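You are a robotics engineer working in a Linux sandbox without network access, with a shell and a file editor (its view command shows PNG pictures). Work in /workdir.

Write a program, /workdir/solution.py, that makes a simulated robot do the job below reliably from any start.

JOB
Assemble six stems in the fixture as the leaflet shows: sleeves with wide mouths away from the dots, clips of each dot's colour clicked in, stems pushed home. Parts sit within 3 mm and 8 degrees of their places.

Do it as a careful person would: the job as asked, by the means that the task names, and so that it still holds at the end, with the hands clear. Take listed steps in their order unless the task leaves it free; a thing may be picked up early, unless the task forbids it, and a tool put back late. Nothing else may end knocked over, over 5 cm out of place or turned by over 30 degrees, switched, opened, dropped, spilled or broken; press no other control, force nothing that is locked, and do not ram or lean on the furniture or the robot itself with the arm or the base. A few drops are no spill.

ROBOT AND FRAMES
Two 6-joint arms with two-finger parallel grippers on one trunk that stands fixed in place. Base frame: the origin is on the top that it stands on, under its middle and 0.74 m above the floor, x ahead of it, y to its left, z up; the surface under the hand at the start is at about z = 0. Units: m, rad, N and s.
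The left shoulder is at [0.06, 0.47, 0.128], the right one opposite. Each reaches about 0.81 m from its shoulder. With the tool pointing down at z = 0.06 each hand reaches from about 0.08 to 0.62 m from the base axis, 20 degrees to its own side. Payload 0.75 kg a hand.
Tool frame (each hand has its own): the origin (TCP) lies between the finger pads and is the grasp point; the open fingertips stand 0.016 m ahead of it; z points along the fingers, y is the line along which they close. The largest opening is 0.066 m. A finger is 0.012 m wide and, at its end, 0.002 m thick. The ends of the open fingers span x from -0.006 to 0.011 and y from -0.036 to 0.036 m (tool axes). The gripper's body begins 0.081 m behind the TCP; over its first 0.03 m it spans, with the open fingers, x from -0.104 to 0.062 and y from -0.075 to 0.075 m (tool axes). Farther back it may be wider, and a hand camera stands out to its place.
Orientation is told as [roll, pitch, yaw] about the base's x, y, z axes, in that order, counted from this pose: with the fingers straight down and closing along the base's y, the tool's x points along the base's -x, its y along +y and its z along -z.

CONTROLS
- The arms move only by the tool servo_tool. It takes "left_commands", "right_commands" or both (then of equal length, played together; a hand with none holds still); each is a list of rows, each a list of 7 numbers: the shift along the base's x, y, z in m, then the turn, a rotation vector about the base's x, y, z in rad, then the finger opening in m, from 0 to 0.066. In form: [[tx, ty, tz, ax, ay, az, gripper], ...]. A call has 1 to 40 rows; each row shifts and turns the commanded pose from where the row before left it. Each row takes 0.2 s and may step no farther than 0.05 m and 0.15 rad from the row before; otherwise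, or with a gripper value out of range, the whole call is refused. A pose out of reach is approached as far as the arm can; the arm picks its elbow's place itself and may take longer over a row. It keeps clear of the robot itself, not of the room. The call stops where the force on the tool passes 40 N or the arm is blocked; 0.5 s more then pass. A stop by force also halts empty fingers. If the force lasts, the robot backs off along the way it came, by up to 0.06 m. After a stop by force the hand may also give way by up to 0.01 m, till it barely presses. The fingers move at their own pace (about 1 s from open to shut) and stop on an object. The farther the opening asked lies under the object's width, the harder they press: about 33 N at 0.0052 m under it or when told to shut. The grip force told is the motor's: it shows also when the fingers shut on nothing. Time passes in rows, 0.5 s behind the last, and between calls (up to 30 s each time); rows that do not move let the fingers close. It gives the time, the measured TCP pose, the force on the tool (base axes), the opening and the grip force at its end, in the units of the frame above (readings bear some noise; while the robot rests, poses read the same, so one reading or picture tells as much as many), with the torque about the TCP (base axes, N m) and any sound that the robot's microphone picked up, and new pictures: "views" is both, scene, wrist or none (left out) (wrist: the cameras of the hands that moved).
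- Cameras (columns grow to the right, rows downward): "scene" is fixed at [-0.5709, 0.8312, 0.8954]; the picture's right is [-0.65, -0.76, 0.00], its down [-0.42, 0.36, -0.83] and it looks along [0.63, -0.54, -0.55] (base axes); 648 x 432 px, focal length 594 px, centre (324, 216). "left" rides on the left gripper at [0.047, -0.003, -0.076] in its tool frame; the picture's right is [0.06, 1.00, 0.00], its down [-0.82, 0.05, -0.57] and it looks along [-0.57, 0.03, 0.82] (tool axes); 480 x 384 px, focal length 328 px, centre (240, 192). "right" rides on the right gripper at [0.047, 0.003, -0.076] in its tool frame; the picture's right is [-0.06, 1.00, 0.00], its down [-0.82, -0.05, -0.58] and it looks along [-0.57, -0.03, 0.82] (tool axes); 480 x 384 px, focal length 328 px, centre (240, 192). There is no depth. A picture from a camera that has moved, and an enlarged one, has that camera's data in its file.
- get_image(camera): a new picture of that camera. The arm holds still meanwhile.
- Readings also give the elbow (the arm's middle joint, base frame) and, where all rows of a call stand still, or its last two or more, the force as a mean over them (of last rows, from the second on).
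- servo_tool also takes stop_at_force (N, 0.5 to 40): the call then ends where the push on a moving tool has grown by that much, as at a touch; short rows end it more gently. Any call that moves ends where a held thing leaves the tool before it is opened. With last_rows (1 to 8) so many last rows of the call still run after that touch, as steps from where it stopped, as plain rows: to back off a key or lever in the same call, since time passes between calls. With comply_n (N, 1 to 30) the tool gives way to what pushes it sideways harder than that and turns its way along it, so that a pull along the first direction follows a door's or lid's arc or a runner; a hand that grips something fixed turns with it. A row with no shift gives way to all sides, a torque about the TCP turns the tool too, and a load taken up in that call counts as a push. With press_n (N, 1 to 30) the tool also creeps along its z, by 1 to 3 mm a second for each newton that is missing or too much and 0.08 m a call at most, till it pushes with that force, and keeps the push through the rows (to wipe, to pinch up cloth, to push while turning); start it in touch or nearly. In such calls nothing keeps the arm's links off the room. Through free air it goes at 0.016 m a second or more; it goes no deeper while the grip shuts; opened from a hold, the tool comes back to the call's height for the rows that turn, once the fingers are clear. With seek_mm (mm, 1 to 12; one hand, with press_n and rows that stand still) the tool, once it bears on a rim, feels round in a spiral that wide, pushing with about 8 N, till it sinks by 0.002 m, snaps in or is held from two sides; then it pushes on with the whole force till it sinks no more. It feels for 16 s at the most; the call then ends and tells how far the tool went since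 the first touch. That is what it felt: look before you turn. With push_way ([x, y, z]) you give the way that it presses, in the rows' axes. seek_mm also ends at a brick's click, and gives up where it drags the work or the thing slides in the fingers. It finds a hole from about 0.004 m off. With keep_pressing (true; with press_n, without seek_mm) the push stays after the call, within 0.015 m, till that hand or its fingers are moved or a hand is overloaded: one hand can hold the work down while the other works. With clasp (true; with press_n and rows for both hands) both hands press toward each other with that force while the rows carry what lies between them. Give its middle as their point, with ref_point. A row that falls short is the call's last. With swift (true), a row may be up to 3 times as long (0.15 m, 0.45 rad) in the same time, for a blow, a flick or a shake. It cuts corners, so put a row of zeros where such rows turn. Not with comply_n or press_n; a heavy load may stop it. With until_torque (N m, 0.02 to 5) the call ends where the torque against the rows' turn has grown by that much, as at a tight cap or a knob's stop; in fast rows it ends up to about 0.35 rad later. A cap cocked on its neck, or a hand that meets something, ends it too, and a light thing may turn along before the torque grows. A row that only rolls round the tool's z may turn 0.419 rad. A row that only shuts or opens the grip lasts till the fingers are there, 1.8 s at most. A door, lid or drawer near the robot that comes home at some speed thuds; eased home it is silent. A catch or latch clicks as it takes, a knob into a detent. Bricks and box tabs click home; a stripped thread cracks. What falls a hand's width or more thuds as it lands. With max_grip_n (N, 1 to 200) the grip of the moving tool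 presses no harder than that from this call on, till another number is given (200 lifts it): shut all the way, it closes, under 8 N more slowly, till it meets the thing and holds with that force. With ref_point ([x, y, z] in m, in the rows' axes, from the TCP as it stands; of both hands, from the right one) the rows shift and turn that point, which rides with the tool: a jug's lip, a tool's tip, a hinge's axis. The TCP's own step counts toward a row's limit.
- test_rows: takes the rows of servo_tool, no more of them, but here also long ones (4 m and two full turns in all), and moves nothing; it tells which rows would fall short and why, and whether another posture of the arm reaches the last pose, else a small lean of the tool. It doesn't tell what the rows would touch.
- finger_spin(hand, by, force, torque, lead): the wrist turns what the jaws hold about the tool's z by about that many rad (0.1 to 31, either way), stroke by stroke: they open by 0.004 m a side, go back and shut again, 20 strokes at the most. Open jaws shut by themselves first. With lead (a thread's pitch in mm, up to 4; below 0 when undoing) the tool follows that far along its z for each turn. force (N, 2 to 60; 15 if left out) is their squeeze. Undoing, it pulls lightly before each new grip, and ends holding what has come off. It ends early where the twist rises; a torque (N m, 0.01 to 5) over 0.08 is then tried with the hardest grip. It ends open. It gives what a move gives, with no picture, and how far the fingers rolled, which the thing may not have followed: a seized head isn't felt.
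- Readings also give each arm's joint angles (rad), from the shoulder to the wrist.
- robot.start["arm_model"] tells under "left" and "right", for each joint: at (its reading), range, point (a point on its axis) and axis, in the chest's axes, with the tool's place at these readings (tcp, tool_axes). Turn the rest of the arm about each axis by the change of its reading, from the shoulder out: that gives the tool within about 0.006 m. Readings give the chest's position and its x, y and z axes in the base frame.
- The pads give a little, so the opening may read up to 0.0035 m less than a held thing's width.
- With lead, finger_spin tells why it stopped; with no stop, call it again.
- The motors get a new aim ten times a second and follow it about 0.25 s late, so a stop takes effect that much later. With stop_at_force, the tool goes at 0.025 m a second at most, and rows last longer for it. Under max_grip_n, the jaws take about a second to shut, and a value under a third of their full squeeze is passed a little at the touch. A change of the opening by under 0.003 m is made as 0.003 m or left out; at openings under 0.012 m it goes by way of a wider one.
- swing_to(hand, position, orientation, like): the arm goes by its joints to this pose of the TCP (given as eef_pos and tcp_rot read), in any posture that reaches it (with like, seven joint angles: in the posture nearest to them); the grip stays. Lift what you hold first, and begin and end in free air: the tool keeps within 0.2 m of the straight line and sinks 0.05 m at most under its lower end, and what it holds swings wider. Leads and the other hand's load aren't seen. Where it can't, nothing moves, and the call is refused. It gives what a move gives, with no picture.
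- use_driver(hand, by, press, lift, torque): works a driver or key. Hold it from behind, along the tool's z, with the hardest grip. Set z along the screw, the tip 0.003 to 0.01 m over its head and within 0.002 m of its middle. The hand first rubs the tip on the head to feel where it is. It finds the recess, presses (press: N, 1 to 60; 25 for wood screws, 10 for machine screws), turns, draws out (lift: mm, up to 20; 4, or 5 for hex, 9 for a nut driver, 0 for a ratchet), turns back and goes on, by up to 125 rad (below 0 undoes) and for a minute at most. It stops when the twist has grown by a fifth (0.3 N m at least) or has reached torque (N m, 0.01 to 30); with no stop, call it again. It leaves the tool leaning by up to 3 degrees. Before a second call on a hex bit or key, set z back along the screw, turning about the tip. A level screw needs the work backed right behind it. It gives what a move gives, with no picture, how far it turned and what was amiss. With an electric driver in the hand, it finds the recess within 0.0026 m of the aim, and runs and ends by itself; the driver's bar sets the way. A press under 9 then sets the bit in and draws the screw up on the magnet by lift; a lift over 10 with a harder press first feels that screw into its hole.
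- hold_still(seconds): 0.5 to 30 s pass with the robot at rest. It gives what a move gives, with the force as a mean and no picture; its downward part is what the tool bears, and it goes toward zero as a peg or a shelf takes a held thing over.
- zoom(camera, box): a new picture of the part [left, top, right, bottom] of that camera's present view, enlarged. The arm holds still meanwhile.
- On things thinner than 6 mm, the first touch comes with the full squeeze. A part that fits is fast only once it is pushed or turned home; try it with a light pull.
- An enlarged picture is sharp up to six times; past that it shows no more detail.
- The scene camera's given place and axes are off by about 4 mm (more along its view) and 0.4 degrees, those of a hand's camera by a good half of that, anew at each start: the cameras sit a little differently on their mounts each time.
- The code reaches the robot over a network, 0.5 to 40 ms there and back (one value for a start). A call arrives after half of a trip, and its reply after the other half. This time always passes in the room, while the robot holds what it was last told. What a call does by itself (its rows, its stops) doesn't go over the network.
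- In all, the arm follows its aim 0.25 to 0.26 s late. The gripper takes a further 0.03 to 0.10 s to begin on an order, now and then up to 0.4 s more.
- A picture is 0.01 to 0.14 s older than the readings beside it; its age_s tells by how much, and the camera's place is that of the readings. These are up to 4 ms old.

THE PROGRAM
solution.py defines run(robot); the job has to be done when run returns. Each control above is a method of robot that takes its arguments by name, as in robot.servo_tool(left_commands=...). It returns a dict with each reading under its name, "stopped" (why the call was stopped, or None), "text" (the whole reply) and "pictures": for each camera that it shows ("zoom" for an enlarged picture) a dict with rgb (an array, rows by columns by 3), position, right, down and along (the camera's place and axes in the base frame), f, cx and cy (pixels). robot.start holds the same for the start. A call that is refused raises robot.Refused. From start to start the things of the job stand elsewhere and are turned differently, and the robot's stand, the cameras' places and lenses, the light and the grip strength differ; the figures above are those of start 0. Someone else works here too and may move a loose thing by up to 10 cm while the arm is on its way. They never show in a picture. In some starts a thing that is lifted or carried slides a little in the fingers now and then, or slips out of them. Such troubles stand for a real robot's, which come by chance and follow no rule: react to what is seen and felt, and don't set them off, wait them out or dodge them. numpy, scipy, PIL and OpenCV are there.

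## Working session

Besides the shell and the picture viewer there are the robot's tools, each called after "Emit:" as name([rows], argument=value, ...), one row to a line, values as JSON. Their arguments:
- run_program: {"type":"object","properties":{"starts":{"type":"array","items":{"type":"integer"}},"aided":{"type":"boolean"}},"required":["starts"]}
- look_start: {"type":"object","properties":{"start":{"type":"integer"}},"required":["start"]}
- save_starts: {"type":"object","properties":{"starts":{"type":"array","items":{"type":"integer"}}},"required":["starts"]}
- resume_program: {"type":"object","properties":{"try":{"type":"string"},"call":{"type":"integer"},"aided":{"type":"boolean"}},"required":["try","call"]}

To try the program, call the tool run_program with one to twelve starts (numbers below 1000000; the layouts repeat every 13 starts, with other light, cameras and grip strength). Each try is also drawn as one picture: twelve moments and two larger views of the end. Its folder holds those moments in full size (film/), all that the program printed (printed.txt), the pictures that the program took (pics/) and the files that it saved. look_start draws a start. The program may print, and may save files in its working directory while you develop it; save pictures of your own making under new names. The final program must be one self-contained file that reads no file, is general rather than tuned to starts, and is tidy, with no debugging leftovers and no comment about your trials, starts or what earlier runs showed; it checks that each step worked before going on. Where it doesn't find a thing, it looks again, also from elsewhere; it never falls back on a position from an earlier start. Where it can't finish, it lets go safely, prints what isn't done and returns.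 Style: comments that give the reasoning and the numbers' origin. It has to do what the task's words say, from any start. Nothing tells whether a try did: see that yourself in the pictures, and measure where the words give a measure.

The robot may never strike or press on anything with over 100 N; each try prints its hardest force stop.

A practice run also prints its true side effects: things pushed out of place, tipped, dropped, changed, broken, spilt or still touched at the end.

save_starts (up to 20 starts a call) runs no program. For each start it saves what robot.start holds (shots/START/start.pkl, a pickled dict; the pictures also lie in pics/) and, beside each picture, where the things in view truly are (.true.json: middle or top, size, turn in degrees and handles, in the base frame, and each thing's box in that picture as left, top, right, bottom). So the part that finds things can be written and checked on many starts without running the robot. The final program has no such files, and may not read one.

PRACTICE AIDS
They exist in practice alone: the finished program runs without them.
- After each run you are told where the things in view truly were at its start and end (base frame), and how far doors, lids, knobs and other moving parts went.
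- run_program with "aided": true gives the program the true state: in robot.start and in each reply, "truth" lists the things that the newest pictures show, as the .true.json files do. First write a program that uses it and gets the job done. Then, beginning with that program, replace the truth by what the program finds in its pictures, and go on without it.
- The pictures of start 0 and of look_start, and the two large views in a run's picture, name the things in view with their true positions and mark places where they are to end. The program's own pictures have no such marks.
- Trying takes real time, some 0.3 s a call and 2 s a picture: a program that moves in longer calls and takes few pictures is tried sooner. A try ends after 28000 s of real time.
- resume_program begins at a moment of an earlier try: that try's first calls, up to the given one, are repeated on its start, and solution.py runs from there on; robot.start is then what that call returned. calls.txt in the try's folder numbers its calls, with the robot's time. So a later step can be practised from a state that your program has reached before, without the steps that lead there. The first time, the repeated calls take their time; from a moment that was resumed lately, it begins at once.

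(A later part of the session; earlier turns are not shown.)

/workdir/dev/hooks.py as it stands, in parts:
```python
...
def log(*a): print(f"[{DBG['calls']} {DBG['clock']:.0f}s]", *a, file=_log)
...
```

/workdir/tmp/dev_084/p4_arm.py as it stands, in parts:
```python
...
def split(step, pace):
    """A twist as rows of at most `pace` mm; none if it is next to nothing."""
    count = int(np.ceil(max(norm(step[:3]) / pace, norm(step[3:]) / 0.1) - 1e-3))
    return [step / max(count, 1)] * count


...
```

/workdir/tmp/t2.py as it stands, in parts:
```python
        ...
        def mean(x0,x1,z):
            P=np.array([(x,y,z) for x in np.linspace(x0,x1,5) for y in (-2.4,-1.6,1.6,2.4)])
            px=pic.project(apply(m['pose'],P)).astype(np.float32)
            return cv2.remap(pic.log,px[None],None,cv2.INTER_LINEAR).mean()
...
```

```bash
cd /workdir; cp -r dev tmp/dev_085; grep -v "match" runs/085_start402/log.txt | awk '/STEP clip 5/{f=1} f' | grep -v "  [rl] [0-9]* \[.*g66\| known" | cut -c1-170 | awk 'NR>18' | head -230
```

```text
[497 780s]   go (-165.5,-175.8,90.0|-0.0,-0.3,-73.9) off [ 0.8  0.4 -0.4]
[498 782s]   r 6 [ -1.8  -3.5 -71.9] g0  -> [ 206.2 -185.9   38.2] F [0.8, 1.2, 2.8] w10.6 
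[498 782s]   go (-165.4,-176.1,21.1|-0.0,-0.3,-73.9) off [0.4 1.2 0. ]
[499 783s]   r 4 [ -0.3  -1.2 -11.5] g0  -> [ 206.1 -187.1   27.4] F [0.6, 1.3, 2.7] w10.6 
[499 783s]   go (-165.3,-176.2,9.6|-0.0,-0.3,-73.9) off [0.3 0.2 0.8]
[500 784s]   r 3 [-0.2 -0.  -5.7] g0  -> [ 205.6 -187.8   22.2] F [-0.9, 1.2, 2.0] w10.6 
[500 784s]   go (-165.3,-176.2,4.6|-0.0,-0.3,-73.9) off [-0.4 -0.7  0.4]
[501 785s]   r 2 [ 0.4  0.7 -3.5] g0  -> [ 206.  -187.2   18.8] F [-0.6, 0.9, 3.1] w10.6 
[501 785s]   go (-165.3,-176.2,1.6|-0.2,-0.3,-73.9) off [ 0.  -0.2  0. ]
[502 786s]   r 1 [1.4 2.7 4.4] g0  -> [ 206.1 -187.    18.6] F [-1.0, -0.4, -0.3] w10.6 
[503 787s]   r 1 [0. 0. 0.] g24 {'max_grip_n': 200} -> [ 206.  -187.1   18.7] F [-1.5, -1.3, -0.4] w23.7 
[504 788s]   r 4 [ 1.4  3.  34.4] g24  -> [ 206.1 -186.8   46.9] F [0.5, -0.9, -3.9] w23.7 
[504 788s]   go (-165.2,-176.0,31.5|-0.3,-0.4,-74.0) off [ 0.2  0.  -1.8]
[504 788s]  CHOSE ('red clip', '(-165.4,-175.8,3.5|0.0,0.0,-73.9)', 'right', 1.2, '(-2.5,0.0,0.5|0.0,30.0,0.0)', 'square')
[505 790s]   go (-165.0,-175.4,90.0|-0.2,-0.4,-73.9) off [0.9 0.6 0.2]
[506 792s]   go (-152.4,-221.1,90.0|0.0,30.0,-73.9) off [0.4 1.4 2.1]
[507 792s]   located (-166.1,-175.9,3.5|0.3,-0.0,-73.7) score 0.71 hand (-151.9,-219.7,91.9|-0.7,30.2,-74.6)
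[508 795s]   go (-162.6,-187.8,30.0|-0.0,30.0,-73.7) off [ 0.3  1.6 -0.9]
[509 795s]   located (-165.9,-175.0,3.5|0.5,0.0,-74.2) score 0.67 hand (-162.3,-186.5,28.8|-0.2,30.3,-73.7)
[510 797s]   r 4 [ -2.2   6.4 -10.9] g24  -> [ 204.9 -192.    33.4] F [0.1, -0.8, 2.8] w23.7 
[510 797s]   go (-164.4,-180.2,17.9|0.0,30.0,-74.2) off [-0.6 -1.9  0.1]
[511 798s]   r 4 [ 3.1  8.9 -3.1] g24  -> [ 206.3 -186.9   27.5] F [-1.7, -3.9, 3.1] w23.7 
[511 798s]   go (-165.3,-176.9,11.8|0.0,30.0,-74.2) off [ 1.8 -0.4  0.2]
[512 799s]   r 3 [-2.5  0.3  0.2] g24  -> [ 204.1 -186.2   27.3] F [-1.9, -3.2, 1.5] w23.7 
[512 799s]   go (-165.3,-176.9,12.0|-0.2,30.4,-74.2) off [-0.6  0.3 -0.3]
[513 801s]   r 4 [ 0.   4.2 -8.6] g24  -> [ 203.6 -183.2   19.4] F [-3.1, -5.6, 3.6] w23.7 
[513 801s]   go (-166.5,-172.6,4.0|0.0,30.0,-74.2) off [ 0.2 -1.3 -0.3]
[514 802s]   r 1 [0. 0. 0.] g0 {'max_grip_n': 8} -> [ 204.1 -181.5   19.4] F [-2.3, -2.6, 0.8] w10.6 
[515 804s]   r 4 [ 1.5  1.3 21.2] g0  -> [ 204.1 -182.    35.4] F [-0.2, -1.6, -5.2] w10.6 
[515 804s]   go (-165.8,-172.2,19.7|-0.2,30.0,-74.4) off [0.2 0.4 0.5]
[516 806s]   r 8 [ 12.8 -50.8  69.4] g0  -> [ 214.1 -229.3  104.3] F [-1.2, 0.0, -4.7] w10.6 
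[516 806s]   go (-153.0,-220.3,90.0|0.0,30.0,-74.2) off [-2.6  2.2 -0.4]
[517 809s]   r 11 [269.9 141.8  -5.5] g0  -> [484.7 -85.5  96.9] F [-9.7, -6.2, -1.6] w10.6 
[517 809s]   go (116.9,-74.5,90.2|-0.4,30.2,-90.4) off [ 1.1  1.7 -7.2]
[518 809s]   located (0.0,0.0,0.0|0.0,0.0,0.0) score 0.82 hand (118.3,-72.7,83.0|-1.2,29.6,-91.0)
[518 809s]   located (119.6,-0.0,42.6|-0.2,0.1,-90.2) score 0.64 hand (118.3,-72.7,82.9|-1.2,29.6,-91.0)
[519 811s]   r 7 [ -1.4  74.2 -10.3] g0  -> [485.8 -13.6  85.1] F [-10.5, -10.7, -1.0] w10.6 
[519 811s]   go (119.6,-0.3,73.2|-0.2,30.1,-90.3) off [-0.7  1.1 -1.5]
[520 812s]   r 3 [  2.7  -5.4 -10.6] g0  -> [487.5 -13.5  79. ] F [1.2, 1.1, 3.1] w10.6 
[520 812s]   go (119.6,-0.3,66.2|-0.2,30.1,-90.3) off [ 1.   1.1 -0.6]
[521 812s]   held (2.4,0.0,1.1|0.0,-30.0,0.0) -> (2.4,-0.0,0.8|1.4,-28.8,-1.1)
[521 812s]   located (119.6,0.1,42.5|-0.5,0.1,-90.3) score 0.66 hand (120.6,0.6,65.9|-0.1,29.9,-90.2)
[522 814s]   r 3 [ 1.  -0.3  1.8] g0  -> [487.1 -14.8  77.8] F [-8.4, -7.4, 0.1] w10.6 
[522 814s]   go (119.7,-0.8,62.4|-0.4,29.3,-90.1) off [0.4 0.1 2.2]
[523 815s]   r 3 [-2.8 -2.1 -8.7] g0  -> [485.2 -16.8  72.6] F [-1.9, -0.6, 2.4] w10.6 
[523 815s]   go (119.7,-0.8,61.4|-0.6,29.6,-90.1) off [-1.6 -2.  -2.2]
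[524 816s]   r 3 [5.1 4.6 5.7] g0  -> [489.4 -14.3  73.5] F [-13.3, -9.8, -0.9] w10.6 
[524 816s]   go (119.7,-0.8,59.1|-0.6,29.6,-90.1) off [2.8 0.5 1.1]
[525 817s]   r 3 [-3.6 -1.1 -0.1] g0  -> [486.6 -15.7  73. ] F [-12.1, -10.3, -0.8] w10.6 
[525 817s]   go (119.7,-0.8,60.2|-0.9,29.4,-90.1) off [-0.3 -0.9 -0.7]
[526 818s]   r 2 [ 0.2  0.8 -0. ] g0  -> [487.6 -14.7  73. ] F [-12.9, -10.3, -0.5] w10.6 
[526 818s]   go (119.7,-0.8,59.5|-0.9,29.4,-90.1) off [ 0.7  0.2 -0. ]
[527 819s]   r 4 [ -2.2  -1.5 -10.8] g0  -> [489.4 -14.2  70.6] F [7.7, 5.8, 8.7] w10.6 
[527 819s]   go (119.7,-0.8,54.9|-1.2,29.1,-90.1) off [2.7 0.7 2.4]
[528 820s]   r 1 [ 5.1  0.3 11.8] g0  -> [489.9 -13.9  70.6] F [10.0, 7.1, 4.7] w10.6 
[529 821s]   r 1 [0. 0. 0.] g24 {'max_grip_n': 200} -> [493.9 -15.3  70.8] F [8.0, 6.8, 0.9] w24.3 
[530 822s]   r 3 [  5.  -10.6  16.6] g24  -> [496.  -23.7  78.1] F [12.7, 11.2, -0.7] w24.6 
[530 822s]   go (127.0,-8.3,69.8|0.2,30.2,-90.6) off [ 2.3 -1.5 -4.9]
[531 822s]   located (120.2,0.0,42.5|0.6,-0.0,-89.9) score 0.65 hand (129.0,-9.8,64.9|-0.1,29.9,-91.1)
[531 822s]   located (120.2,-2.7,55.9|1.0,-2.8,-97.7) score 0.65 hand (129.0,-9.8,65.0|-0.1,29.9,-91.1)
[531 822s] MISHAP the clip has not clicked in
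[532 824s]   r 3 [ -0.3 -14.4  25. ] g24  -> [495.9 -36.7 103.3] F [13.0, 10.1, -0.2] w24.6 
[532 824s]   go (128.8,-24.2,90.0|-0.1,29.9,-91.1) off [0.2 1.4 0.2]
[532 824s]  CHOSE ('red clip', '(120.2,-2.7,56.9|1.0,-2.8,-97.7)', 'right', 0.6, '(-2.5,0.0,0.5|0.0,-30.0,180.0)', 'square')
[532 824s]   VIA None (129.0,-22.8,90.2|-0.2,30.0,-91.2) (-68.8,-131.4,89.9|0.0,-0.1,3.7)
[533 828s]   go (-68.8,-131.4,89.9|0.0,-0.1,3.7) off [-0.3 -1.8 12.6]
[534 831s]   go (118.0,-18.9,90.0|-0.0,-30.0,82.3) off [-1.8  1.  -6.6]
[535 831s]   located (119.6,-3.4,56.9|1.7,-3.2,-89.2) score 0.65 hand (116.2,-17.9,83.1|2.6,-29.5,81.9)
[535 831s]  CHOSE ('red clip', '(119.6,-3.4,56.9|1.7,-3.2,-89.2)', 'left', 0.4, '(2.5,-0.0,0.5|0.0,30.0,180.0)', 'square')
[536 842s]   go (23.6,-437.7,199.8|0.0,-0.1,-1.3) off [ 5.7  1.4 12.4]
[537 846s]   go (119.4,12.9,90.0|0.0,30.0,90.8) off [ 0.7  2.9 -7.7]
[538 846s]   located (120.5,-2.5,57.0|1.2,-2.5,-91.4) score 0.62 hand (119.9,15.8,81.4|0.5,28.7,90.7)
[539 854s]   go (120.8,10.0,83.4|-0.0,30.0,88.6) off [0.3 0.5 1.5]
[540 854s]   located (120.2,-2.5,57.0|-11.2,-2.4,-90.4) score 0.65 hand (121.2,10.5,84.8|-0.5,30.0,88.7)
[541 855s]   l 4 [ -1.4  -9.4 -13.1] g24  -> [481.7  12.5  80.5] F [-10.2, 9.2, 0.1] w24.3 
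[541 855s]   go (120.2,3.0,71.3|0.0,30.0,89.6) off [-1.5 -2.7  0.1]
[542 856s]   l 3 [ 1.7 -0.5 -6.3] g24  -> [483.1  12.3  74.5] F [-8.2, 8.1, 0.6] w24.3 
[542 856s]   go (120.2,-0.5,65.3|0.0,30.0,89.6) off [0.  0.7 0.1]
[543 858s]   l 4 [ 0.1 -5.4 -7.4] g24  -> [486.4   4.8  67.6] F [3.6, -3.3, 2.2] w24.3 
[543 858s]   go (120.1,-5.0,57.5|0.0,30.0,89.6) off [ 3.6 -2.3  1.1]
[544 859s]   l 3 [-3.2  1.9 14.8] g24  -> [481.6   7.9  66. ] F [7.5, -5.1, -2.7] w24.3 
[544 859s]   go (120.1,-5.0,58.5|0.3,29.7,89.6) off [-1.6  0.8 -1.7]
[545 860s]   l 3 [-0.2  0.9 -5.5] g24  -> [481.2   8.4  63.1] F [12.5, -9.3, -1.4] w24.3 
[545 860s]   go (120.1,-5.0,56.8|0.3,29.8,89.6) off [-1.9  1.3 -2.9]
[546 861s]   l 3 [ 4.6 -3.7 11. ] g24  -> [483.6   5.9  71.5] F [0.3, 0.6, -3.4] w24.3 
[546 861s]   go (120.1,-5.0,57.5|0.0,29.9,89.6) off [ 0.6 -1.3  5. ]
[547 862s]   l 3 [ -4.1   4.3 -25.6] g24  -> [481.6   8.   60.3] F [6.4, -6.1, 1.6] w24.6 
[547 862s]   go (120.1,-5.0,57.5|0.2,29.8,89.6) off [-1.3  0.9 -6.3]
[548 864s]   l 1 [0. 0. 0.] g0 {'max_grip_n': 8} -> [482.9   9.1  62.5] F [7.9, -4.4, 3.5] w18.6 
[549 865s]   l 1 [0. 0. 0.] g24 {'max_grip_n': 200} -> [483.8   9.7  62. ] F [-1.1, 1.5, 0.1] w24.3 
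[549 865s] MISHAP the fingers did not close on the red clip
[550 866s]   l 5 [ 6.3 26.1 53.9] g24  -> [486.3  29.9 103.3] F [11.1, -8.5, -0.2] w24.3 
[550 866s]   go (121.1,18.8,90.0|-0.2,29.6,89.4) off [ 2.1 -1.1  4.3]
[550 866s]  CHOSE ('red clip', '(120.2,-2.5,57.0|-11.2,-2.4,-90.4)', 'left', 1.4, '(2.5,0.0,0.5|0.0,-30.0,0.0)', 'square')
[551 872s]   go (120.3,13.7,90.0|0.0,-30.0,-90.4) off [-0.3 -0.5  3.3]
[552 872s]   located (119.8,-0.1,57.1|2.4,0.3,-89.5) score 0.70 hand (119.9,13.2,92.3|-2.4,-27.9,-90.5)
[553 880s]   go (119.7,12.4,83.6|0.0,-30.0,-89.5) off [ 0.9  1.1 -3.7]
[554 880s]   located (119.1,1.9,57.2|-1.4,3.7,-89.5) score 0.70 hand (120.7,13.0,79.0|-0.1,-29.8,-89.4)
[555 882s]   l 4 [ -2.3  -5.1 -22.2] g24  -> [480.8  13.2  88.8] F [-2.3, 1.2, 1.3] w24.6 
[555 882s]   go (119.0,7.4,71.5|-0.0,-30.0,-89.5) off [-1.9 -0.1  2.6]
[556 883s]   l 4 [ 4.5 -5.6 -2.8] g24  -> [483.6  10.   81.9] F [-9.8, 8.1, -0.6] w24.6 
[556 883s]   go (119.1,3.9,65.5|-0.0,-30.0,-89.5) off [0.9 0.2 1.8]
[557 884s]   l 4 [-0.8 -4.8 -9.5] g24  -> [483.1   5.4  72.7] F [-8.8, 8.4, -0.3] w24.6 
[557 884s]   go (119.1,-0.6,57.7|-0.0,-30.0,-89.5) off [0.4 0.2 0.3]
[558 886s]   l 1 [0. 0. 0.] g0 {'max_grip_n': 8} -> [484.1   3.8  72.4] F [0.8, 0.3, 1.0] w10.2 
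[559 888s]   l 4 [ 1.6 -1.5 30.3] g0  -> [485.    3.7  88.2] F [-1.1, 2.4, -2.8] w10.2 
[559 888s]   go (120.6,-2.1,73.7|0.6,-30.4,-90.1) off [ 0.7 -0.1 -0.2]
[560 889s]   l 5 [-1.2 23.9 11. ] g0  -> [482.4  22.7 101.8] F [11.2, -10.6, 0.5] w10.2 
[560 889s]   go (119.0,18.0,90.0|-0.0,-30.0,-89.5) off [-0.3 -1.3 -2.5]
[561 890s]   l 4 [  2.4 -40.4  -5.9] g0  -> [487.  -15.1 107.4] F [-11.9, 11.1, -1.6] w10.2 
[561 890s]   go (123.0,-19.4,90.8|0.8,-34.1,-90.4) off [ 0.5 -2.4  2.8]
[562 890s]   located (0.0,0.0,0.0|0.0,0.0,0.0) score 0.72 hand (124.0,-22.2,95.6|0.6,-34.2,-90.8)
[562 890s]   located (120.3,-0.8,42.6|-0.4,0.2,-89.5) score 0.59 hand (124.0,-22.0,95.7|0.6,-34.3,-90.8)
[563 892s]   l 4 [ -1.5  19.  -12.4] g0  -> [482.3   0.5  81. ] F [12.2, -10.2, -0.7] w10.2 
[563 892s]   go (120.4,-7.8,73.8|-0.4,-33.9,-89.2) off [-1.1  1.6 -4.9]
[564 894s]   l 3 [  2.7  -3.  -11.4] g0  -> [484.1  -0.7  80.9] F [-4.8, 3.6, -0.8] w10.2 
[564 894s]   go (120.4,-7.8,66.8|-0.4,-33.9,-89.2) off [0.9 0.3 2.1]
[565 894s]   held (-3.7,-0.0,1.5|-0.0,34.1,0.0) -> (-4.4,0.2,1.1|-0.6,36.0,0.1)
[565 894s]   located (120.3,-0.8,42.5|-0.8,0.0,-90.0) score 0.56 hand (121.3,-7.4,69.3|0.0,-34.1,-89.1)
[566 895s]   l 4 [ -3.6   1.4 -11.7] g0  -> [480.9  -1.5  74.2] F [2.0, -2.9, 2.1] w10.2 
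[566 895s]   go (120.3,-8.4,63.7|0.3,-34.9,-90.0) off [-2.2  0.1 -1. ]
[567 896s]   l 3 [ 3.  -0.9 15. ] g0  -> [483.2  -1.5  74.2] F [8.8, -7.3, -1.1] w10.2 
[567 896s]   go (120.3,-8.4,62.6|0.5,-35.0,-90.0) off [0.3 0.  0. ]
[568 898s]   l 4 [ -1.4   0.8 -21.3] g0  -> [484.   -0.8  71.9] F [4.3, -1.6, 6.2] w10.2 
[568 898s]   go (120.3,-8.4,56.2|0.4,-35.5,-90.0) off [1.2 0.6 4.2]
[569 898s]   l 1 [ 0.9 -1.4 13.4] g0  -> [483.5  -0.1  71.5] F [-2.6, 2.8, -1.6] w10.2 
[570 900s]   l 1 [0. 0. 0.] g24 {'max_grip_n': 200} -> [482.2   0.1  71.7] F [-5.3, 4.2, -0.7] w24.3 
[571 901s]   l 3 [-1.1 11.5 15.8] g24  -> [484.6  10.2  82.3] F [8.1, -7.9, -0.7] w24.3 
[571 901s]   go (119.6,1.3,71.6|0.0,-35.4,-90.2) off [ 2.3  2.  -0.8]
[572 901s]   located (120.1,-0.8,42.5|-0.1,-0.0,-90.3) score 0.57 hand (122.0,3.3,71.0|0.2,-35.3,-90.3)
[572 901s]   located (120.8,-7.2,56.2|-2.8,-11.8,-82.8) score 0.61 hand (122.0,3.4,70.9|0.2,-35.3,-90.3)
[572 901s] MISHAP the clip has not clicked in
[573 902s]   l 3 [ 0.1 13.6 19. ] g24  -> [484.8  22.6 101. ] F [11.4, -8.2, -0.7] w24.3 
[573 902s]   go (121.9,17.0,90.0|0.2,-35.3,-90.3) off [ 0.1 -1.3 -0.4]
[573 902s]  CHOSE ('red clip', '(120.8,-7.2,57.2|-2.8,-11.8,-82.8)', 'left', 0.6, '(2.5,0.0,0.5|0.0,-30.0,0.0)', 'square')
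[574 904s]   go (118.8,8.8,90.0|-0.0,-30.0,-82.8) off [-1.1 -0.8  3.3]
[575 904s]   located (120.5,-5.7,57.4|-2.1,3.1,-81.9) score 0.62 hand (117.6,8.0,92.5|0.1,-30.0,-83.2)
[576 912s]   go (118.7,6.7,83.8|0.0,-30.0,-81.9) off [1.6 1.6 0.2]
[577 912s]   located (120.9,-5.1,57.4|-2.6,-12.6,-80.3) score 0.65 hand (120.3,8.2,84.0|0.2,-30.1,-81.8)
[578 913s]   l 4 [  2.1 -10.3  -6.2] g24  -> [482.6   4.6  85.5] F [-9.9, 9.0, -1.7] w24.6 
[578 913s]   go (120.0,0.3,71.7|-0.0,-30.0,-80.3) off [-0.2 -1.5 -0.1]
[579 914s]   l 2 [ 0.7 -2.  -6. ] g24  -> [482.8   2.7  79.7] F [-8.7, 9.5, -0.2] w24.6 
[579 914s]   go (120.6,-3.1,65.7|-0.0,-30.0,-80.3) off [-0.5  0.2  0.1]
[580 916s]   l 4 [ 0.6 -5.3 -7.8] g24  -> [484.   -1.9  72.5] F [-7.8, 7.1, 0.9] w24.6 
[580 916s]   go (121.3,-7.6,57.9|-0.0,-30.0,-80.3) off [-0.1 -0.   0.8]
[581 917s]   l 1 [0. 0. 0.] g0 {'max_grip_n': 8} -> [485.4  -3.3  72.1] F [6.9, -4.9, 5.2] w10.2 
[582 919s]   l 4 [ 2.2 -1.2 31. ] g0  -> [485.6  -3.8  85.3] F [0.3, 0.0, -4.5] w10.2 
[582 919s]   go (122.7,-9.0,74.3|0.1,-30.5,-80.4) off [ 0.  -0.5 -2.8]
[583 920s]   l 5 [-3.  24.6 13. ] g0  -> [482.4  15.  104.2] F [9.3, -8.9, -0.7] w10.2 
[583 920s]   go (118.2,10.7,90.0|-0.0,-30.0,-80.3) off [ 1.4 -1.6  0.6]
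[584 922s]   l 6 [ 7.3 45.4 -8.9] g0  -> [488.4  61.8 109.1] F [-8.9, 7.0, -1.6] w10.2 
[584 922s]   go (123.6,57.9,89.9|-0.1,-17.9,-90.3) off [0.  0.5 4.5]
[585 922s]   located (0.0,0.0,0.0|0.0,0.0,0.0) score 0.69 hand (123.9,58.9,95.2|-0.4,-17.9,-90.5)
[585 922s]   located (120.8,-0.4,42.4|1.6,-0.1,-89.9) score 0.59 hand (123.9,58.9,95.2|-0.4,-17.9,-90.6)
[585 922s] MISHAP the left arm can't reach
[586 923s]   l 2 [0. 0. 0.] g0  -> [488.5  61.8 109.1] F [-6.1, 4.4, -2.1] w10.2 
[586 923s]   go (123.9,58.9,95.2|-0.4,-17.9,-90.6) off [ 0.1 -0.   0. ]
[587 923s]   located (0.0,0.0,0.0|0.0,0.0,0.0) score 0.69 hand (124.0,58.9,95.3|-0.4,-17.9,-90.6)
[587 923s]   located (120.9,-0.4,42.4|2.5,-0.1,-89.8) score 0.57 hand (124.0,58.9,95.3|-0.4,-17.9,-90.6)
[587 923s] MISHAP the left arm can't reach
[588 925s]   l 2 [0. 0. 0.] g0  -> [488.6  61.8 109. ] F [-6.5, 4.9, 0.0] w10.2 
[588 925s]   go (124.0,58.9,95.3|-0.4,-17.9,-90.6) off [ 0.1 -0.  -0.1]
[589 927s]   l 5 [-1.4 63.4  2.7] g0  -> [488.1 125.4 102.8] F [10.3, -6.5, -0.3] w10.2 
[589 927s]   go (124.4,121.8,90.0|0.0,-17.9,-90.7) off [-0.7  0.5 -1.2]
[590 929s]   l 6 [ -3.2 -25.7 -79.3] g0  -> [485.2 103.4  37.6] F [0.7, 0.0, 3.2] w10.2 
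[590 929s]   go (124.2,100.1,22.5|0.0,-17.9,-90.7) off [-3.   0.5  0.9]
[591 930s]   l 4 [ 6.8 -9.  -6.4] g0  -> [489.9  97.   27.5] F [-8.0, 6.1, -0.3] w10.2 
[591 930s]   go (124.1,93.9,12.0|0.0,-17.9,-90.7) off [1.8 0.4 1.3]
[592 931s]   l 4 [ -5.7   1.8 -11.3] g0  -> [487.9  95.   20.3] F [0.7, -0.6, 4.0] w10.2 
[592 931s]   go (124.1,93.9,7.0|0.0,-17.9,-90.7) off [-0.2 -1.5 -0.9]
[593 932s]   l 3 [ 0.5  1.9 -2.1] g0  -> [488.1  94.5  19.5] F [5.0, -3.2, 7.3] w10.6 
[593 932s]   go (124.1,93.9,4.0|-0.0,-17.4,-90.7) off [ 0.  -2.   1.2]
[594 934s]   l 3 [-1.   2.5 -1.3] g0  -> [487.7  95.1  19.3] F [2.3, -2.9, 5.1] w10.2 
[594 934s]   go (124.1,93.9,4.0|0.2,-17.3,-90.7) off [-0.4 -1.3  1. ]
[595 934s]   l 1 [ 2.8 -2.8  9.5] g0  -> [487.5  95.5  19.3] F [-0.5, 0.0, 1.5] w10.2 
[596 935s]   l 1 [0. 0. 0.] g24 {'max_grip_n': 200} -> [487.5  95.9  19.3] F [4.8, -3.4, 0.6] w24.3 
[597 937s]   l 5 [ 0.5 12.4 32.6] g24  -> [484.7 107.2  40.6] F [2.8, -2.9, -2.4] w24.3 
[597 937s]   go (123.5,102.3,33.6|0.3,-17.2,-90.6) off [-3.2  2.4 -7.4]
[597 937s]  CHOSE ('red clip', '(124.2,98.2,3.5|0.0,0.0,-90.7)', 'left', 0.0, '(2.5,0.0,0.5|0.0,-30.0,0.0)', 'square')
[598 939s]   go (121.3,123.4,90.0|-0.8,-16.3,-90.5) off [ 5.8 -4.2  4.4]
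[599 940s]   go (124.7,145.4,90.0|0.0,-30.0,-90.7) off [-0.4  2.1  0. ]
[600 940s]   located (123.2,94.4,3.5|-0.3,-0.0,-91.1) score 0.64 hand (124.4,147.5,89.9|-0.4,-30.2,-89.6)
[601 943s]   go (123.4,106.9,30.0|0.0,-30.0,-91.1) off [-2.4 -2.4  1.5]
[602 943s]   located (123.2,95.2,3.5|-0.2,-0.0,-91.5) score 0.64 hand (121.0,104.5,31.5|-0.1,-30.1,-91.8)
[603 944s]   l 3 [  2.1  -3.9 -13.6] g24  -> [488.7 106.9  32.7] F [-4.7, 3.4, 1.0] w24.3 
[603 944s]   go (123.3,100.7,17.9|0.0,-30.0,-91.5) off [2.8 0.8 1.9]
[604 946s]   l 4 [-2.8 -4.4 -7.9] g24  -> [485.7 103.3  24.5] F [-5.4, 4.4, 1.5] w24.3 
[604 946s]   go (123.2,97.2,11.8|0.0,-30.0,-91.5) off [-0.2  0.8 -0.3]
[605 947s]   l 4 [ 0.  -5.4 -7.4] g24  -> [484.5  98.4  16.4] F [-8.5, 4.7, 0.9] w24.3 
[605 947s]   go (123.1,92.7,4.0|0.0,-30.0,-91.5) off [-1.3  0.5 -0.7]
[606 948s]   l 1 [0. 0. 0.] g0 {'max_grip_n': 8} -> [484.5  97.6  15.9] F [-7.2, 4.9, 0.3] w10.9 
[607 950s]   l 4 [ 1.5 -1.4 28.8] g0  -> [483.4  97.2  29.7] F [0.1, -0.2, -3.5] w10.9 
[607 950s]   go (121.8,92.3,18.9|-0.1,-30.0,-91.5) off [-1.4 -0.5 -2.1]
[608 952s]   l 7 [ 2.6 56.1 67.8] g0  -> [491.4 146.7 104.2] F [9.9, -5.4, -0.2] w10.9 
[608 952s]   go (124.4,142.3,90.0|0.0,-30.0,-91.5) off [ 3.7 -1.6  1.6]
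[609 953s]   l 5 [ -5.5 -76.9  -9.4] g0  -> [482.8  73.  104.7] F [-3.5, 2.7, 0.8] w10.9 
[609 953s]   go (121.5,69.5,89.2|2.9,-30.0,-91.2) off [-1.4 -2.1  2.5]
[610 953s]   located (0.0,0.0,0.0|0.0,0.0,0.0) score 0.74 hand (120.4,67.9,92.1|3.4,-29.7,-91.9)
[610 953s]   located (120.7,-0.6,42.4|1.5,-0.3,-89.7) score 0.57 hand (120.4,67.9,92.1|3.4,-29.6,-91.9)
[611 956s]   l 8 [ -0.6 -73.7 -20.2] g0  -> [485.2   1.4  81.1] F [-10.8, 9.8, -1.2] w10.9 
[611 956s]   go (120.4,-6.4,72.2|1.8,-30.3,-90.6) off [ 1.8  2.4 -4. ]
[612 957s]   l 3 [-2.8 -2.   6.8] g0  -> [485.3  -0.5  77.7] F [9.9, -7.9, 0.2] w10.9 
[612 957s]   go (120.4,-6.4,65.2|1.8,-30.3,-90.6) off [ 2.   0.4 -0.3]
[613 957s]   held (-2.2,-0.0,2.0|0.0,30.0,0.0) -> (-2.3,-0.6,1.9|0.2,30.9,0.3)
[613 957s]   located (120.8,-0.4,42.3|-0.4,-0.2,-90.1) score 0.59 hand (122.3,-6.2,65.3|1.9,-30.6,-90.5)
[614 959s]   l 4 [  3.7   2.2 -13.7] g0  -> [483.7  -2.1  75.9] F [-6.1, 5.4, 0.7] w10.9 
[614 959s]   go (121.4,-6.7,61.3|0.6,-30.9,-90.0) off [-0.9 -1.2  2.2]
[615 960s]   l 3 [-1.5  3.4 -9.1] g0  -> [483.1  -1.3  70.5] F [-1.8, 1.3, 1.5] w10.9 
[615 960s]   go (121.4,-6.7,60.3|0.6,-30.7,-90.0) off [-1.7 -0.4 -2.2]
[616 961s]   l 3 [ 1.6  0.4 -0. ] g0  -> [483.2  -1.3  70.2] F [-0.9, 0.1, 2.5] w10.9 
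[616 961s]   go (121.4,-6.7,58.1|0.6,-30.7,-90.0) off [-1.6 -0.4 -0.3]
[617 962s]   l 3 [ 1.7  0.7 -0.2] g0  -> [483.9  -1.1  69.8] F [4.6, -3.4, 7.6] w10.9 
[617 962s]   go (121.4,-6.7,57.8|0.6,-30.6,-90.0) off [-0.8 -0.2 -0.4]
[618 963s]   l 3 [ 3.3 -2.3 23.4] g0  -> [486.5   0.1  74.4] F [-1.5, 2.1, -3.0] w10.9 
[618 963s]   go (121.4,-6.7,60.3|0.5,-30.8,-90.0) off [1.9 1.  1.8]
[619 965s]   l 5 [ -4.5   1.2 -28.8] g0  -> [488.1  -0.6  69.3] F [2.2, -2.6, 6.1] w10.9 
[619 965s]   go (121.4,-6.7,53.8|0.1,-31.2,-90.0) off [3.7 0.2 3.2]
[620 966s]   l 1 [ 3.7 -2.2 13.9] g0  -> [489.   -1.   69.2] F [0.7, -1.8, 1.3] w10.9 
[621 966s]   l 1 [0. 0. 0.] g24 {'max_grip_n': 200} -> [489.4  -0.8  68.4] F [7.9, -7.1, 0.7] w23.7 
[622 968s]   l 3 [ 1.6  9.8 14.3] g24  -> [489.4   6.4  74.3] F [12.4, -10.0, -1.8] w23.7 
[622 968s]   go (126.2,0.7,68.0|1.5,-31.9,-89.8) off [ 0.3 -0.1 -6.1]
[623 968s]   located (120.6,-0.3,42.2|0.3,-0.1,-89.7) score 0.58 hand (126.6,0.6,62.4|1.5,-31.4,-89.6)
[623 968s]   located (118.9,-3.3,55.5|-3.5,10.9,-85.7) score 0.62 hand (126.8,0.6,62.5|1.5,-31.4,-89.6)
[624 969s]   l 1 [0. 0. 0.] g0 {'max_grip_n': 200} -> [491.7   8.8  78.2] F [7.3, -5.3, 0.1] w0.0 
[625 970s]   l 4 [ -9.1 -13.9  -4.7] g0  -> [482.7  -1.9  79.4] F [-7.6, 7.3, -0.6] w0.0 
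[625 970s]   go (119.2,-8.2,66.5|1.5,-31.4,-89.6) off [0.8 0.4 1. ]
[626 972s]   l 4 [ -3.    1.  -12.5] g0  -> [482.3  -1.5  74.9] F [1.1, -2.5, 4.0] w0.0 
[626 972s]   go (119.2,-8.2,60.5|1.4,-31.7,-89.6) off [0.5 0.8 2.5]
[627 973s]   l 2 [ -1.8   2.6 -10. ] g0  -> [482.2  -1.7  74.6] F [-1.9, 2.1, 7.4] w0.0 
[627 973s]   lean [-0. -0. -4.] (119.6,-7.6,62.7|1.7,-31.8,-89.7)
```

```bash
cd /workdir; cat > tmp/lays.py <<'E'
import re,sys,glob,numpy as np
np.set_printoptions(suppress=True,precision=1,linewidth=200)
def num(s): return [float(x) for x in re.findall(r'-?\d+\.?\d*', s)]
rows=[]
for f in sorted(sum([glob.glob(f'runs/{a}_start*/log.txt') for a in sys.argv[1:]],[])):
    L=[l.rstrip() for l in open(f) if '   match' not in l]
    step=None
    for i,l in enumerate(L):
        if 'STEP' in l: step=l.split('STEP')[1].split()[:2]
        if step and step[0]=='clip' and "g24 {'max_grip_n': 200}" in l and i>3 and ' go (' in L[i-2] and ' g0 ' in L[i-1]:
            t=num(L[i-2].split(' go ')[1])
            if not (48<t[2]<60 and abs(t[1])<15): continue
            F=num(L[i-3].split('F')[1])[:3]
            p0=np.array(num(L[i-3].split('->')[1])[:3]); p1=np.array(num(L[i-1].split('->')[1])[:3]); p2=np.array(num(l.split('->')[1])[:3])
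            # result
            seg=L[i+1:i+60]; loc=[x for x in seg[:7] if 'located' in x]
            if len(loc)<2 or any('INJECTED' in x for x in seg[:6]): continue
            s=num(loc[0].split('located')[1])[:6] if 'NONE' not in loc[0] else None
            c=num(loc[1].split('located')[1])[:6] if 'NONE' not in loc[1] else None
            res='?'
            presses=0
            for x in seg:
                if "g0 {'max_grip_n': 200}" in x: presses+=1
                if 'snap' in x: res='ok%d'%presses; break
                if 'not clicked' in x: res='MISS%d'%presses; break
                if 'MISHAP' in x: res='other'; break
            rel=np.array([c[0]-s[0],c[1]-s[1]+2.6,c[2]-s[2]-13.4,c[3],c[4],(c[5]-s[5]+180)%360-180]) if c and s else np.full(6,99)
            rows.append((f[5:17],int(l[1:].split()[0]),step[1],L[i-1].split()[2],round(p0[0]),round(t[4]),np.array(t[6:9]),F[2],(p1-p0)[:2],(p2-p0)[:2],rel,res))
import collections
print(collections.Counter(r[-1] for r in rows))
A=np.array([r[6] for r in rows]); print('off mean',A.mean(0),'std',A.std(0))
for r in rows:
    if r[-1]!='ok1' or np.abs(r[6][:2]).max()>1.6: print(*r)
for lo,hi in ((0,220),(220,320),(320,410),(410,460),(460,600)):
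    B=[r for r in rows if lo<=r[4]<hi]; O=np.array([r[6] for r in B])
    print(lo,hi,len(B),sum(r[-1].startswith('MISS') for r in B),O.mean(0),O.std(0))
E
python3 tmp/lays.py 064 075 080 083 084 085
```

```text
Counter({'ok1': 396, 'MISS0': 18, 'MISS1': 4, 'other': 3, 'ok2': 1})
off mean [0.4 0.3 3.3] std [0.7 0.7 0.9]
064_start233 475 3 r 393 -7 [1.4 2.1 3.5] 3.2 [0.4 0. ] [1.2 0.2] [-0.2 -0.1  0.1 -0.8  2.1  2.6] ok1
064_start235 417 3 r 391 -8 [2.3 2.9 5.2] 4.4 [1.9 1. ] [1.4 0.2] [4.2 4.9 0.4 0.1 5.4 0. ] MISS0
064_start239 468 4 r 388 -10 [ 1.7 -0.   4. ] 6.6 [-0.1  0. ] [ 1.2 -0.5] [ 0.1 -0.1  0.1 -1.9  5.4 -0.6] ok1
064_start240 411 1 r 235 10 [0.8 1.6 3.9] 9.0 [0.2 0.3] [4.5 0.1] [ 0.6  2.3  0.2  3.5 -8.5 -5.4] MISS0
064_start240 561 5 r 436 -15 [1.1 1.8 3.3] 7.5 [0.4 0.2] [ 0.2 -0.6] [  0.8   2.6   0.1 -11.2   3.7  -5.5] MISS0
064_start241 483 4 r 392 30 [0.5 2.  3.4] 8.0 [-0.2  1. ] [1.1 1.1] [ 0.7  1.3  0.2  1.7 -0.2  0.9] ok2
064_start242 557 5 r 436 18 [2.  1.8 5.1] 8.2 [0.2 0.2] [ 4.8 -0.9] [  -0.3    0.2    0.3   -7.    -0.6 -178.2] MISS0
075_start245 134 0 r 196 1 [0.7 1.7 3.6] 7.2 [-0.2  0. ] [0.7 0.9] [-0.3 -0.4  0.2 -0.5 -1.5  0.9] ok1
075_start245 517 5 r 436 16 [1.9 0.5 3. ] 7.3 [-0.9 -0.4] [ 1.3 -0.6] [ 0.7 -0.2  0.1  1.6 -2.6  0.3] ok1
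075_start248 384 2 r 344 24 [1.4 2.4 5.4] 3.3 [-0.1  0.4] [-0.2  0.5] [ 1.   1.3  0.2  0.4  1.6 -5.8] ok1
075_start250 527 4 r 440 31 [1.7 0.6 2.3] 7.2 [0.4 0.8] [-0.9  0.6] [ 0.4 -0.5 -0.  -0.4  5.1 -2.8] ok1
075_start256 396 3 r 393 7 [1.8 2.  5.2] 3.5 [-0.1  0.5] [0.3 0.8] [ 0.7  1.2  0.2  3.7  7.4 -0.2] ok1
080_start314 485 3 r 338 2 [-0.2 -1.1  2.7] 4.3 [-0.2 -0.2] [-0.7 -0.9] [ -3.1  -0.9  -0.   -5.7   3.  179.1] MISS0
080_start315 609 4 r 440 29 [ 1.7 -0.3  4. ] 2.3 [ 0.1 -0.4] [0.9 0. ] [ 0.1 -0.4 -0.1  3.5  1.3  0.3] ok1
080_start316 377 2 r 284 8 [0.6 0.4 2.8] 10.8 [ 0.1 -0.1] [ 0.8 -0.7] [ 0.8 -1.6 -0.2 -8.8 -2.7 -0.4] MISS1
083_start246 440 2 r 347 1 [2.1 0.6 2.3] 1.4 [0.3 0.6] [ 2.9 -0.3] [-0.3  0.   0.1  0.3  3.3 -1.9] ok1
083_start319 387 2 r 288 2 [-0.3 -1.5  3.2] 9.9 [-0.9 -1.6] [0.4 0.4] [-0.2 -1.7  0.2 -0.7  2.8  0.6] MISS1
083_start319 467 2 r 288 9 [0.6 1.1 6.9] 13.3 [-0.1  0.2] [-0.7 -0.7] [-0.9  2.4  0.2  1.  -7.4  1.2] MISS0
083_start319 495 2 l 289 -4 [ 0.1 -1.   4. ] 8.6 [-0.2  0.4] [ 0.2 -0.4] [  -0.1   -0.3    0.2    2.    -7.7 -178.8] MISS0
083_start319 552 2 l 292 -24 [ 0.5 -2.4  4.9] 9.4 [ 0.1 -0.4] [ 0.6 -1. ] [   0.8   -3.     0.3  -14.1    5.4 -177.4] MISS0
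083_start319 598 2 l 291 -19 [ 0.7 -1.8  4.5] 7.3 [-0.1  0. ] [-0.2  1.2] [   0.2   -3.2    0.5    1.7   -8.  -177.2] MISS0
083_start319 622 2 r 288 10 [0.1 0.  6.4] 10.5 [-0.2 -0.3] [-0.4  0. ] [  0.   -0.3  -0.    2.5   1.3 179.7] MISS0
083_start321 471 5 r 486 29 [1.7 0.7 5.3] 1.3 [0.1 0.1] [-0.4 -1.1] [ 0.3 -0.2 -0.   0.9  3.5  1.2] ok1
083_start350 475 4 r 440 29 [1.7 1.  4.9] 5.7 [0.6 0.3] [0.7 0.3] [-0.1 -0.5 -0.3  6.   2.7 -2.1] ok1
084_start312 589 5 r 480 -31 [-0.6 -1.5  3.3] -0.3 [ 0.5 -0.2] [-0.4 -1.3] [-0.1 -0.4  0.1  0.8  0.4 -7.1] MISS0
084_start312 612 5 r 482 30 [1.4 0.  2.9] 7.9 [0.  0.1] [0.1 0. ] [  0.4  -0.2   0.1   2.4 -18.2  -0.4] MISS0
084_start318 147 0 r 185 1 [-0.4 -0.2  3.2] 9.6 [-0.1  0. ] [-0.5  0.2] [ 0.2 -0.6  0.2  0.1 -2.9  0.8] other
084_start319 580 5 r 437 -16 [1.4 0.9 3.2] 7.4 [-0.3  0.1] [ 3.1 -0.4] [-0.3  0.3  0.1 -1.9 -2.4  0.3] other
084_start320 445 3 r 338 1 [-0.1 -0.   4.6] 10.0 [-0.3 -0.2] [0.5 1.2] [ 0.4  0.3  0.1  1.   0.6 -0.1] other
084_start321 544 5 r 485 27 [1.1 1.9 4.8] 6.3 [0.1 0.9] [0.  0.7] [ 0.1 -0.3  0.   4.8  2.3 -0.9] ok1
084_start322 113 0 r 243 9 [-0.6 -0.1  4.7] 8.3 [0. 0.] [0.8 1.2] [  0.1  -0.3   0.2   5.6 -18.4  -0.6] MISS0
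084_start322 559 4 r 436 -31 [2.1 1.3 4.2] 3.2 [1.4 0.3] [1.2 0.1] [ 1.3 -0.7  0.   2.5 -0.8 10.1] MISS0
084_start323 526 4 r 385 -29 [2.  0.1 3.1] 5.1 [0.2 0.2] [ 0.8 -0.2] [ 0.2  0.1  0.1  4.6 -7.3 -0.9] ok1
085_start400 457 4 r 436 -31 [1.7 0.8 3.9] 5.1 [ 0.1 -0.1] [ 0.5 -0.3] [-0.1  0.4 -0.  -1.7 -1.1 -0.8] ok1
085_start400 509 5 r 483 29 [0.2 1.7 2.1] 6.5 [1.2 0.4] [1.7 0.5] [ 0.5 -0.4  0.1 -3.7  1.1  1.9] ok1
085_start401 387 2 r 290 9 [-0.9 -0.   3.3] 3.0 [-0.7 -1.5] [-0.9 -0.6] [-0.3 -1.7 -0.1 -0.9 -0.4 -4.5] MISS1
085_start401 528 4 r 385 28 [1.9 1.2 4. ] 4.6 [0.3 0.2] [ 0.7 -0.2] [ 0.2 -0.6  0.1  0.8  1.6 -3.2] ok1
085_start402 529 5 r 489 29 [2.7 0.7 2.4] 8.7 [0.5 0.3] [ 4.5 -1.1] [ 0.  -0.1 -0.   1.  -2.8 -7.8] MISS0
085_start402 570 5 l 484 -36 [1.2 0.6 4.2] 6.2 [-0.5  0.7] [-1.8  0.9] [  0.7  -3.8   0.3  -2.8 -11.8   7.5] MISS0
085_start402 621 5 l 488 -31 [3.7 0.2 3.2] 6.1 [ 0.9 -0.4] [ 1.3 -0.2] [-1.7 -0.4 -0.1 -3.5 10.9  4. ] MISS1
085_start403 508 5 r 483 29 [2.8 1.3 5.3] 3.1 [ 0.4 -0.4] [1.8 1. ] [ 0.3 -0.3  0.1  2.1  1.7 -0.9] ok1
085_start405 474 4 r 389 30 [2.2 0.7 3.8] 5.1 [0.7 0.4] [ 0.2 -0.4] [ 0.3 -0.7  0.1  4.8 -4.1 -0.1] ok1
085_start406 636 5 r 486 30 [0.8 1.7 3.7] 7.4 [0.3 0. ] [ 0.1 -0.4] [ 0.4 -0.4  0.1 -2.6  1.9  1.1] ok1
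085_start409 440 1 r 235 9 [1.  2.3 4.2] 9.7 [ 0.1 -0.5] [0.4 0.3] [ 0.   2.9  0.1 -0.8 14.6  2.6] MISS0
085_start410 114 0 r 191 1 [-0.2  2.4  5.2] 10.8 [0. 0.] [0.7 1.9] [-0.3  2.   0.1 -0.5 -0.9  1. ] MISS0
0 220 35 1 [0.2 0.3 3.1] [0.5 0.7 0.9]
220 320 144 11 [0.2 0.1 3.2] [0.5 0.7 1. ]
320 410 135 2 [0.5 0.4 3.3] [0.6 0.7 0.9]
410 460 70 3 [0.6 0.4 3.3] [0.7 0.5 1. ]
460 600 38 5 [0.7 0.5 3.4] [0.9 0.7 1.1]
```

```bash
cd /workdir; ls dev; wc -l dev/p*.py; cat dev/mk.sh; cat tmp/ed.py
```

```text
col.py
err0.py
err1.py
fing0.py
fingfit.py
fixfit.py
fk0.py
hooks.py
kin0.py
lag.py
leaf.py
mk.sh
p1_geom.py
p2_vision.py
p3_shapes.py
p4_arm.py
p5_plan.py
p6_job.py
parts.py
raw.py
rematch.py
shapefit.py
stiff.py
t_body.py
t_clip.py
t_find.py
t_fix.py
t_lay.py
t_mast.py
t_mast2.py
t_plan.py
t_room.py
t_tip.py
vis0.py
x1.py
x10.py
x11.py
x12.py
x13.py
x14.py
x15.py
x16.py
x17.py
x18.py
x19.py
x2.py
x20.py
x21.py
x22.py
x23.py
x24.py
x25.py
x26.py
x27.py
x28.py
x29.py
x3.py
x30.py
x4.py
x5.py
x6.py
x7.py
x8.py
x9.py
   180 dev/p1_geom.py
   253 dev/p2_vision.py
   169 dev/p3_shapes.py
   386 dev/p4_arm.py
   364 dev/p5_plan.py
   837 dev/p6_job.py
    69 dev/parts.py
  2258 total
#!/bin/bash
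cd /workdir; cat dev/p1_geom.py dev/p2_vision.py dev/p3_shapes.py dev/p4_arm.py dev/p5_plan.py dev/p6_job.py $(for f in "$@"; do echo dev/$f.py; done) > solution.py; python3 -m py_compile solution.py
def sub(f,a,b):
    f='/workdir/dev/'+{1:'p1_geom',2:'p2_vision',3:'p3_shapes',4:'p4_arm',5:'p5_plan',6:'p6_job'}.get(f,f)+'.py'
    s=open(f).read(); assert s.count(a)==1,(f,a,s.count(a)); open(f,'w').write(s.replace(a,b))
def between(f,a,b,new):
    f='/workdir/dev/'+{1:'p1_geom',2:'p2_vision',3:'p3_shapes',4:'p4_arm',5:'p5_plan',6:'p6_job'}.get(f,f)+'.py'
    s=open(f).read(); assert s.count(a)==1,(f,a,s.count(a)); i=s.index(a); j=s.index(b,i) if b else len(s); open(f,'w').write(s[:i]+new+s[j:])
```

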